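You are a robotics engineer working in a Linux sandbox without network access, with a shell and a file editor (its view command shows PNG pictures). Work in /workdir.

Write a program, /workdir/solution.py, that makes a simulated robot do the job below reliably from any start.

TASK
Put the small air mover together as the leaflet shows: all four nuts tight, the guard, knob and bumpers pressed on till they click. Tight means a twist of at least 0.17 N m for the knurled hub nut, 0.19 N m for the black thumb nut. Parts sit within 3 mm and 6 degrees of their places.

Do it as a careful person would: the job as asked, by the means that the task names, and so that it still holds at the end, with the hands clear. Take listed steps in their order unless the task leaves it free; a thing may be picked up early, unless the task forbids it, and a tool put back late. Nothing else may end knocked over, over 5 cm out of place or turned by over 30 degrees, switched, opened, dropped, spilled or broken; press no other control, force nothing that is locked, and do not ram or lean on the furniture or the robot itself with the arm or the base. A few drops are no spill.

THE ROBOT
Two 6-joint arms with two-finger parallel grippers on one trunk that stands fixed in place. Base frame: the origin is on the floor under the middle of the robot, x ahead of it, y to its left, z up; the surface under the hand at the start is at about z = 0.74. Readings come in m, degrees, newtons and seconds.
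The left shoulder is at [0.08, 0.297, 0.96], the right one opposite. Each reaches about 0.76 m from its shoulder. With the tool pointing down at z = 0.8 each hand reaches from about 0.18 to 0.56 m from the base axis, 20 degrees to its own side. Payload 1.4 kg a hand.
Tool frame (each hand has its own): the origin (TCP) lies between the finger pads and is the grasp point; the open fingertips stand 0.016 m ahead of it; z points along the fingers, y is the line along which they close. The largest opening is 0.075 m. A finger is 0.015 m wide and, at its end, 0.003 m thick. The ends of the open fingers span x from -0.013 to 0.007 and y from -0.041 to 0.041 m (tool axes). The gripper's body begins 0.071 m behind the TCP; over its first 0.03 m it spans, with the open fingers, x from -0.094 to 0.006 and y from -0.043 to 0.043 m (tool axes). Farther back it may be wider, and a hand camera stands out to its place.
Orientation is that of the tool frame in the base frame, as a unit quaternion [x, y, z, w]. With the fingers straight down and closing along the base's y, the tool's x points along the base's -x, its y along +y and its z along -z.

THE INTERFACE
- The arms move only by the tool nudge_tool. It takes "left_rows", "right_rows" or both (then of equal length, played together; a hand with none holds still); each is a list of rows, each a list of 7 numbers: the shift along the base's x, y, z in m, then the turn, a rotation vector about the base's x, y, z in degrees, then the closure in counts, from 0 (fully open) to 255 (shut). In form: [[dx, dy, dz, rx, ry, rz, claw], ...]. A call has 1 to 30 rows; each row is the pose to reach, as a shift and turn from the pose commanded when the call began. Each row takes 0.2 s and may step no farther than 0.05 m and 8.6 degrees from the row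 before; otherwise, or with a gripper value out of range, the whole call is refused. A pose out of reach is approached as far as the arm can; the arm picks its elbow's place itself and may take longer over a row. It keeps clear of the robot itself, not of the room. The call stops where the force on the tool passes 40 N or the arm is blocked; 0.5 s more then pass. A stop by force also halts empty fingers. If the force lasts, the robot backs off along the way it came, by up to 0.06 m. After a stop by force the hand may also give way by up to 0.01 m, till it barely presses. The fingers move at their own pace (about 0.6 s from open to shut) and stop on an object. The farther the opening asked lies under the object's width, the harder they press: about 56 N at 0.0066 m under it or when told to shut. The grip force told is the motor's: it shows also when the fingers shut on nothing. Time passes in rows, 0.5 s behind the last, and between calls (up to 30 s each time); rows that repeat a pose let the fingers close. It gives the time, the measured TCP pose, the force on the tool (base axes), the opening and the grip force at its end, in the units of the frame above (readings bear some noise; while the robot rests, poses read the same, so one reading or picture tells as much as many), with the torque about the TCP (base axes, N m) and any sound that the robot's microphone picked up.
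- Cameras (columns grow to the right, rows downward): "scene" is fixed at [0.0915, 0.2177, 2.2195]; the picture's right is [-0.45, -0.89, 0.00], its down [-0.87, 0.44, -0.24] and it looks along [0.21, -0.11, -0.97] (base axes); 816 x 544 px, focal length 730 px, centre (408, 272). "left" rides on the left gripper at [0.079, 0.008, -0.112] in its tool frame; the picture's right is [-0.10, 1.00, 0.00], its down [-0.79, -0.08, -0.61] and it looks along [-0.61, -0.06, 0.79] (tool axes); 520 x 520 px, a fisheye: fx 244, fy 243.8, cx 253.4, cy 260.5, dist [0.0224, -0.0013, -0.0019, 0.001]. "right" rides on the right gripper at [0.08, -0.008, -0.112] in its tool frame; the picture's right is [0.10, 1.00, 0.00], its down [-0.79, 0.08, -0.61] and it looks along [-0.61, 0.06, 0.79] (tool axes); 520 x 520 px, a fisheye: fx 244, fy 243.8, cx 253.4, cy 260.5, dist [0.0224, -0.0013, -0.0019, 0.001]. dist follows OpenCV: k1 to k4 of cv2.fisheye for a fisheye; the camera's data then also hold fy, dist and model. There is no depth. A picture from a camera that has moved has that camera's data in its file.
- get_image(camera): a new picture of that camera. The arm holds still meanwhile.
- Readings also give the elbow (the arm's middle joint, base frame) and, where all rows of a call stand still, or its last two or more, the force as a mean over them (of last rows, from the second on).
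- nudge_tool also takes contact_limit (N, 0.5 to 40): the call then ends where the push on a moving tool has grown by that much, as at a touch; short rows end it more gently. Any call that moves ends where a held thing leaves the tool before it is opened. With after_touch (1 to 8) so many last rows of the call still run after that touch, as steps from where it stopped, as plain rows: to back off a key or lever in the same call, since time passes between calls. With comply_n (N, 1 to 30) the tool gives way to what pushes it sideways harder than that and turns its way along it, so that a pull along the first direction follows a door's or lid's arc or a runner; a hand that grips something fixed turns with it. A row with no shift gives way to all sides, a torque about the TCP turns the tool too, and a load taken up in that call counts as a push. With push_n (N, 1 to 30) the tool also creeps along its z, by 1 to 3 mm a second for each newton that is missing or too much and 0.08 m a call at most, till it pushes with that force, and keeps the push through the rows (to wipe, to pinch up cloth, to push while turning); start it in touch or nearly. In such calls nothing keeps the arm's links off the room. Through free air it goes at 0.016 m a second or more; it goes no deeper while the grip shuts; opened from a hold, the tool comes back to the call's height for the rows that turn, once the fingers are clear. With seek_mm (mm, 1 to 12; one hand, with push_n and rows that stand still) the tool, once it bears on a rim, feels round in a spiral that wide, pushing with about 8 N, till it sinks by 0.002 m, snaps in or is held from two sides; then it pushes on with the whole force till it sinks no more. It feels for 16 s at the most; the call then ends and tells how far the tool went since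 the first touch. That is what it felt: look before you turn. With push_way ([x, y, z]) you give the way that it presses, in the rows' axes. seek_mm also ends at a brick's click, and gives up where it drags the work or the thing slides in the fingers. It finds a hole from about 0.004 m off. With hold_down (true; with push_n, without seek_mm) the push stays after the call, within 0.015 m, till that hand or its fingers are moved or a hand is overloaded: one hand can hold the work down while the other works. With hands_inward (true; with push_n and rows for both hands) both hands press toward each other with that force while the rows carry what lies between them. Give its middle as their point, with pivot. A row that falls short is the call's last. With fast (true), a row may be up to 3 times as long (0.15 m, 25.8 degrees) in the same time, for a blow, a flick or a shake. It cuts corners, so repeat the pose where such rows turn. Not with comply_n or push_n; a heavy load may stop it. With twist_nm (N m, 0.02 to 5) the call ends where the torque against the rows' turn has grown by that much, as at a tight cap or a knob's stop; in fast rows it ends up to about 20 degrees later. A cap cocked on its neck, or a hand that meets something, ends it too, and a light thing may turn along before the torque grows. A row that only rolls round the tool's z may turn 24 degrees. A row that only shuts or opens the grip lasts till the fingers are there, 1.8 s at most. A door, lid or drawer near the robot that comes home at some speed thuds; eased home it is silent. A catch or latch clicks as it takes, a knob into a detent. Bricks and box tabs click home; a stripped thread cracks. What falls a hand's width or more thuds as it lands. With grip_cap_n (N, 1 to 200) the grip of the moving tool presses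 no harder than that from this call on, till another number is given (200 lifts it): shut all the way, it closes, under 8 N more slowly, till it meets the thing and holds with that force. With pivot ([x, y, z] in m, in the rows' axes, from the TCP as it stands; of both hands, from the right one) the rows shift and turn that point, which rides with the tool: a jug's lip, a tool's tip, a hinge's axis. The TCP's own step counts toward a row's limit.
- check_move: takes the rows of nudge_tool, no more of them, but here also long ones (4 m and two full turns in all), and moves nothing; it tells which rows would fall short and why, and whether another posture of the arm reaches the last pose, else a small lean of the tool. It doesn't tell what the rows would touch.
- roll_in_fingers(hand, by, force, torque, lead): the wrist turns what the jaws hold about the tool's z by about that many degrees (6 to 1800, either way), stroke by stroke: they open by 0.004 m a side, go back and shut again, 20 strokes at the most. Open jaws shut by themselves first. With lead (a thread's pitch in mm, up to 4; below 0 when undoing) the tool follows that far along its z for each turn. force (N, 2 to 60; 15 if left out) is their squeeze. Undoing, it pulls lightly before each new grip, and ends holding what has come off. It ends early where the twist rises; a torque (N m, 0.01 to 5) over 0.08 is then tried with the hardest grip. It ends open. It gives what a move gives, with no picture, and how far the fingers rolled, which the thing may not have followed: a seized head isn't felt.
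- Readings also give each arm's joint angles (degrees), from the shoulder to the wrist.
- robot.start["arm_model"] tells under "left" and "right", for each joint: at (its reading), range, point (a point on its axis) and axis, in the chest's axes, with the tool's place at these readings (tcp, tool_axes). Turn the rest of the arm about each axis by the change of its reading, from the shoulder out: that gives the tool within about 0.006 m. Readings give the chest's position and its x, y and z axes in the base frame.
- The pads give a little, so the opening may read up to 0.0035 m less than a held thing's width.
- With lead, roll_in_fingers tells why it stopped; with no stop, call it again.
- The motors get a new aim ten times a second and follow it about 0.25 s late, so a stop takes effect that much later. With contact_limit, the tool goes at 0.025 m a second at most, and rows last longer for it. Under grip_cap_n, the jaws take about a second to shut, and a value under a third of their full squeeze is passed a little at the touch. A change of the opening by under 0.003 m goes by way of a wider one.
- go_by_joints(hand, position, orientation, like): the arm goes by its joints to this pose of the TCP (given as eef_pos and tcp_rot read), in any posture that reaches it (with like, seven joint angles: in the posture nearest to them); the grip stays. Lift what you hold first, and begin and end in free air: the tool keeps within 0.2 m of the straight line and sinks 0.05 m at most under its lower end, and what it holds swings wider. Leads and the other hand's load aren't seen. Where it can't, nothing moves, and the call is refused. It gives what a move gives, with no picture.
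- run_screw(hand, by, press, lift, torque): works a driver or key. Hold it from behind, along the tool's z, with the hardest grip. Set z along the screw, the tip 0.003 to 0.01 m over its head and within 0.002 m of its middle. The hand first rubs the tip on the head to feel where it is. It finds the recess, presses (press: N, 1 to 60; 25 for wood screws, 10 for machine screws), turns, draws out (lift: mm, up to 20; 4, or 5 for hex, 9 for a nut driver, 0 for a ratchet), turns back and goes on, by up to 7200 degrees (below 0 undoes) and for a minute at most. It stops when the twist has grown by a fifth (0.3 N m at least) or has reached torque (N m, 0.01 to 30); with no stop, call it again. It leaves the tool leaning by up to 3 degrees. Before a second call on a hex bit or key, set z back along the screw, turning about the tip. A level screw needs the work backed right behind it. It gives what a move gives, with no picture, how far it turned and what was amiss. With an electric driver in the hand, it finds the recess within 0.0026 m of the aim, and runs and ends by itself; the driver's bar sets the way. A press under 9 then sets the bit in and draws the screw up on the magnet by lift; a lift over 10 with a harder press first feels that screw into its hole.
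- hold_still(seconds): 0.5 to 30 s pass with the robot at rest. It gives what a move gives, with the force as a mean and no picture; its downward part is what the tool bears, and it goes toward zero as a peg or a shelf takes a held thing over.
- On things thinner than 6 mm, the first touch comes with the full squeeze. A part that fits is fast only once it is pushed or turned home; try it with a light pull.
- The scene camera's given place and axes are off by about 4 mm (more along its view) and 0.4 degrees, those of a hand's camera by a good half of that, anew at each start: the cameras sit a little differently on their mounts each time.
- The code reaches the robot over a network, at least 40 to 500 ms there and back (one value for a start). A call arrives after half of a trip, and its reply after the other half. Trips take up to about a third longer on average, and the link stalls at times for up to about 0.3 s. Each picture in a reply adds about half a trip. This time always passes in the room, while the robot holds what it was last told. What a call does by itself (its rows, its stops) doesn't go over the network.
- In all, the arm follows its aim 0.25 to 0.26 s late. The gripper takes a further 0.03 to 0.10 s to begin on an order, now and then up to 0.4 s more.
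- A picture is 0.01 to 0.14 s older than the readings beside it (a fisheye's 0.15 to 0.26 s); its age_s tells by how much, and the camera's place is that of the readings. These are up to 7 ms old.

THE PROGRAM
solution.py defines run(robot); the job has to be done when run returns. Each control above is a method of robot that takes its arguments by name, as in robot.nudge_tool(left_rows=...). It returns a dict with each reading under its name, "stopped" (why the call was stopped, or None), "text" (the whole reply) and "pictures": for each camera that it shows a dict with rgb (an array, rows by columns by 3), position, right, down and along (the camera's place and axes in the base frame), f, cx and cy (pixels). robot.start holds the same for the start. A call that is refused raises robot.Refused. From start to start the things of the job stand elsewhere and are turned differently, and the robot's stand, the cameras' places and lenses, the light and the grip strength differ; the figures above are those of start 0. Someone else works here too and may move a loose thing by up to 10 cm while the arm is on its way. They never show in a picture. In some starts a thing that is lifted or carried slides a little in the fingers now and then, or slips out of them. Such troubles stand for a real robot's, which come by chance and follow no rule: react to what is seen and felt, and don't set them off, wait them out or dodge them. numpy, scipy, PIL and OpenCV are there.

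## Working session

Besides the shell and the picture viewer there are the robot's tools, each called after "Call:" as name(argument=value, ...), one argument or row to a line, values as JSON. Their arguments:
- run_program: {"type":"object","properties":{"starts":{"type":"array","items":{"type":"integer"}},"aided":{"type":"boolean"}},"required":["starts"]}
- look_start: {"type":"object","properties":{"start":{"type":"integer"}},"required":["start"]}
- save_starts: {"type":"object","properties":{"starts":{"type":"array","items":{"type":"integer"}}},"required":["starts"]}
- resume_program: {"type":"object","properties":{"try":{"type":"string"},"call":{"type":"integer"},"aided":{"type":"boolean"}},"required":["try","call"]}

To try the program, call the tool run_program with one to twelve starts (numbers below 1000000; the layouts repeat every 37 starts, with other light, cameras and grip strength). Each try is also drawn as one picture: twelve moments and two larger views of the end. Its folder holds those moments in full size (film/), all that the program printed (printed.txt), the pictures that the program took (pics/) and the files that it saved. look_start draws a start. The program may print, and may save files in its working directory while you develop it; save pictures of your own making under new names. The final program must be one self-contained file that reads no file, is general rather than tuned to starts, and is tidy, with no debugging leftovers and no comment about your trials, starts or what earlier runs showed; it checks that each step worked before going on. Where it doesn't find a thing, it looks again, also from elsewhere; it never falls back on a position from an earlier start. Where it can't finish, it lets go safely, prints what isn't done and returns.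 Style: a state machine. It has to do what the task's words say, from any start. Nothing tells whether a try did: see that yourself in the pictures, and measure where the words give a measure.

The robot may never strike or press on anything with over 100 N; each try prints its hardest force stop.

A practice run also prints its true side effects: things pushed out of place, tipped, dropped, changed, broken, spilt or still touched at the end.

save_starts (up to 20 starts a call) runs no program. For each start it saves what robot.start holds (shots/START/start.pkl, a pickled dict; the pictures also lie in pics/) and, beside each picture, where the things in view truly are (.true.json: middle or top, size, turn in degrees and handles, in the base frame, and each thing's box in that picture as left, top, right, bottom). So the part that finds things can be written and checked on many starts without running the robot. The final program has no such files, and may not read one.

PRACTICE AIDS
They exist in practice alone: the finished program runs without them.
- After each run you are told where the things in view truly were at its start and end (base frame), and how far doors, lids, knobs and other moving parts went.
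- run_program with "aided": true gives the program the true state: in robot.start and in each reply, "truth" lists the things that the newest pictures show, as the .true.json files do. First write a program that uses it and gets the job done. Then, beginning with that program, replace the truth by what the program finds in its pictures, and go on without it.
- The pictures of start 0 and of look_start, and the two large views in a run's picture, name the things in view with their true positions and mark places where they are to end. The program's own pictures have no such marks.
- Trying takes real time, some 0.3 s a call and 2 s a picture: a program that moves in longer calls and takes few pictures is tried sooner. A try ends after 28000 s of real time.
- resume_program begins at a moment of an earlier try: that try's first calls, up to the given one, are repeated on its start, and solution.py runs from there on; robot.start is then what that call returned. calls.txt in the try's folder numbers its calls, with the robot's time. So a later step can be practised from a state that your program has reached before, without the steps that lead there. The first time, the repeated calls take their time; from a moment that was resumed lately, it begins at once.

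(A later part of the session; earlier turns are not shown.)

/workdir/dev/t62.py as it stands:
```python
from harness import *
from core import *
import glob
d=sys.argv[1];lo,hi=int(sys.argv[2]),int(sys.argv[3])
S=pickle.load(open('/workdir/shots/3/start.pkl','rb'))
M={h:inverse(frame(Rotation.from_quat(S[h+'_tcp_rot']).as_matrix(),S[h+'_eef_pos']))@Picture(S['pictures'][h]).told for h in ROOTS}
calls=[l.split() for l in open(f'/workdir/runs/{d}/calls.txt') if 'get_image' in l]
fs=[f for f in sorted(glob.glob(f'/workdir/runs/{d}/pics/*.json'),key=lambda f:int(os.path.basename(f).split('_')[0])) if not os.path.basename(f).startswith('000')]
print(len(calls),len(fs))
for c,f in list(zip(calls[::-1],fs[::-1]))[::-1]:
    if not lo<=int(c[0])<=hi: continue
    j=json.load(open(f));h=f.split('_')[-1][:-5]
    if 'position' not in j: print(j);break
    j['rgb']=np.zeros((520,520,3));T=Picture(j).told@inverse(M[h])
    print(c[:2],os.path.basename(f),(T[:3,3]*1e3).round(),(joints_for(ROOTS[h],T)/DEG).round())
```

View /workdir/runs/038_start239/film.png

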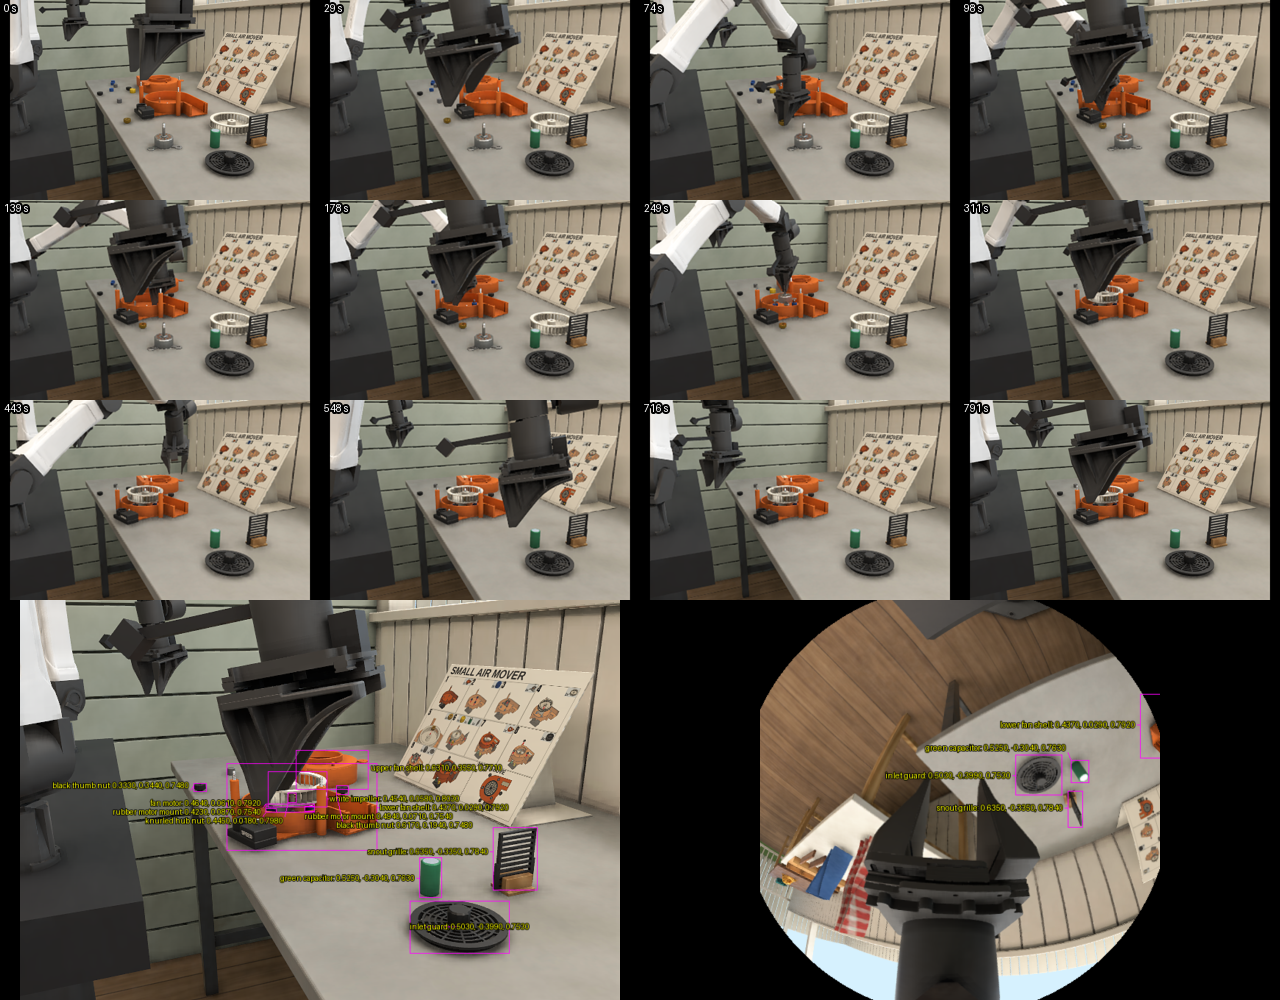

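```bash
cd /workdir && cmp solution.py runs/038_start256/solution.py && echo "same file as tested"; grep -n "print(\|#" solution.py | grep -v "# -----" | cut -c1-150; cd dev; export OMP_NUM_THREADS=1 OPENBLAS_NUM_THREADS=1; python t62.py 038_start236 680 760 | cut -c1-62
```

```text
same file as tested
149:# Colours relative to the table top: the top face and the side face.
165:# How these colours mix on a thing's ends, sides and bores, by how it is lit.
307:    def footprint(self):
320:# The shells' frames: the origin under the middle of the round wall, x toward the snout.
377:# A finger's sections in the tool's frame: z, the x of its back edge, its thickness.
379:# The hand's body, its camera and the camera's bracket as boxes: their low and high corners in the tool's frame.
885:# The paint that gives each thing away, and the height and radius (mm) of the blob that it makes.
890:# The turn after which a thing looks and fits the same again; round things are not listed.
893:# The leans, in quarter turns, in which a part may come to rest after a fall or a knock.
1065:# Places for a hand: the arm's swing outward (degrees), its reach, its height, and the tool's tilt and turn (degrees).
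1099:    # The share of its edges that a thing must show to count as there: in plain view, and under a held part.
1127:        points = [carried(b.pose, b.shape.footprint())[:, :2] for b in self.things if b.parent is None and b.seen]
1357:# The leaflet's steps: the part, what it goes on, where, the heights (mm) at which it rests and at which it
1358:# first meets its seat, and how it is fastened.
1372:# How far each nut runs down its thread, and the thread's pitch.
1524:# By how many degrees a righting may fall short of a quarter turn, and at what cost: onto a broad base, and a narrow one.
1564:    points = carried(poses, part.shape.footprint())
1657:    points = carried(poses, shell.shape.footprint())
1689:    front = carried(poses, shell.shape.footprint())[..., 0].min(1)
1812:    # The camera judges distance least well, so one attempt after another aims nearer or farther (mm).
1833:            print(f'{self.seat.kind}, {state.name.lower()}: {trouble}')
2164:            print(f'The {part.kind} has clicked on, but seems to sit askew.')
2275:        print('Not done: ' + ', '.join(left) if left else 'The air mover is assembled.')
195 195
['683', '1282.7'] 741_left.json [489. 177. 790.] [-17.  31. 11
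['685', '1286.1'] 744_left.json [492. 176. 797.] [-17.  49.  7
['687', '1288.8'] 746_left.json [492. 177. 763.] [-17.  52.  7
['691', '1295.7'] 750_left.json [384.  51. 887.] [-39.  33.  8
['693', '1298.4'] 752_left.json [382.  53. 872.] [-39.  34.  8
['699', '1307.6'] 758_left.json [382.  56. 885.] [-39.  33.  8
['701', '1311.9'] 760_left.json [315. 297. 796.] [ -2.  13. 13
['703', '1314.7'] 762_left.json [313. 294. 760.] [ -3.  20. 13
['710', '1324.7'] 769_left.json [426. 146. 861.] [-25.  32.  8
['712', '1328.9'] 771_left.json [440.  84. 902.] [-30.  39.  6
['714', '1333.6'] 773_left.json [434.  86. 902.] [-31.  37.  7
['716', '1338.5'] 775_left.json [331. 204. 900.] [-17.  14. 10
['718', '1343.2'] 777_left.json [325. 206. 900.] [-25.  14. 10
['720', '1348.0'] 779_left.json [414. 240. 790.] [ -8.  18. 15
['722', '1350.8'] 782_left.json [416. 240. 755.] [ -8.  29. 15
['730', '1366.1'] 790_left.json [391. 218. 802.] [  5.  54.  8
['732', '1371.5'] 792_left.json [387. 213. 794.] [-16.  21. 12
['734', '1374.3'] 794_left.json [389. 212. 765.] [-16.  26. 12
['739', '1383.5'] 799_left.json [372. -71. 888.] [-49.  45.  6
['741', '1386.3'] 801_left.json [372. -73. 868.] [-49.  46.  6
['743', '1388.2'] 803_left.json [372. -71. 868.] [-49.  46.  6
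['745', '1390.2'] 805_left.json [372. -68. 870.] [-49.  45.  6
['747', '1392.1'] 807_left.json [374. -72. 872.] [-49.  45.  6
['749', '1394.0'] 809_left.json [374. -68. 872.] [-49.  45.  6
['755', '1402.5'] 815_left.json [375. -71. 886.] [-49.  46.  6
['758', '1412.0'] 818_right.json [ 461. -573.  809.] [-33.  54
['760', '1414.5'] 820_right.json [ 465. -573.  774.] [-33.  58
```

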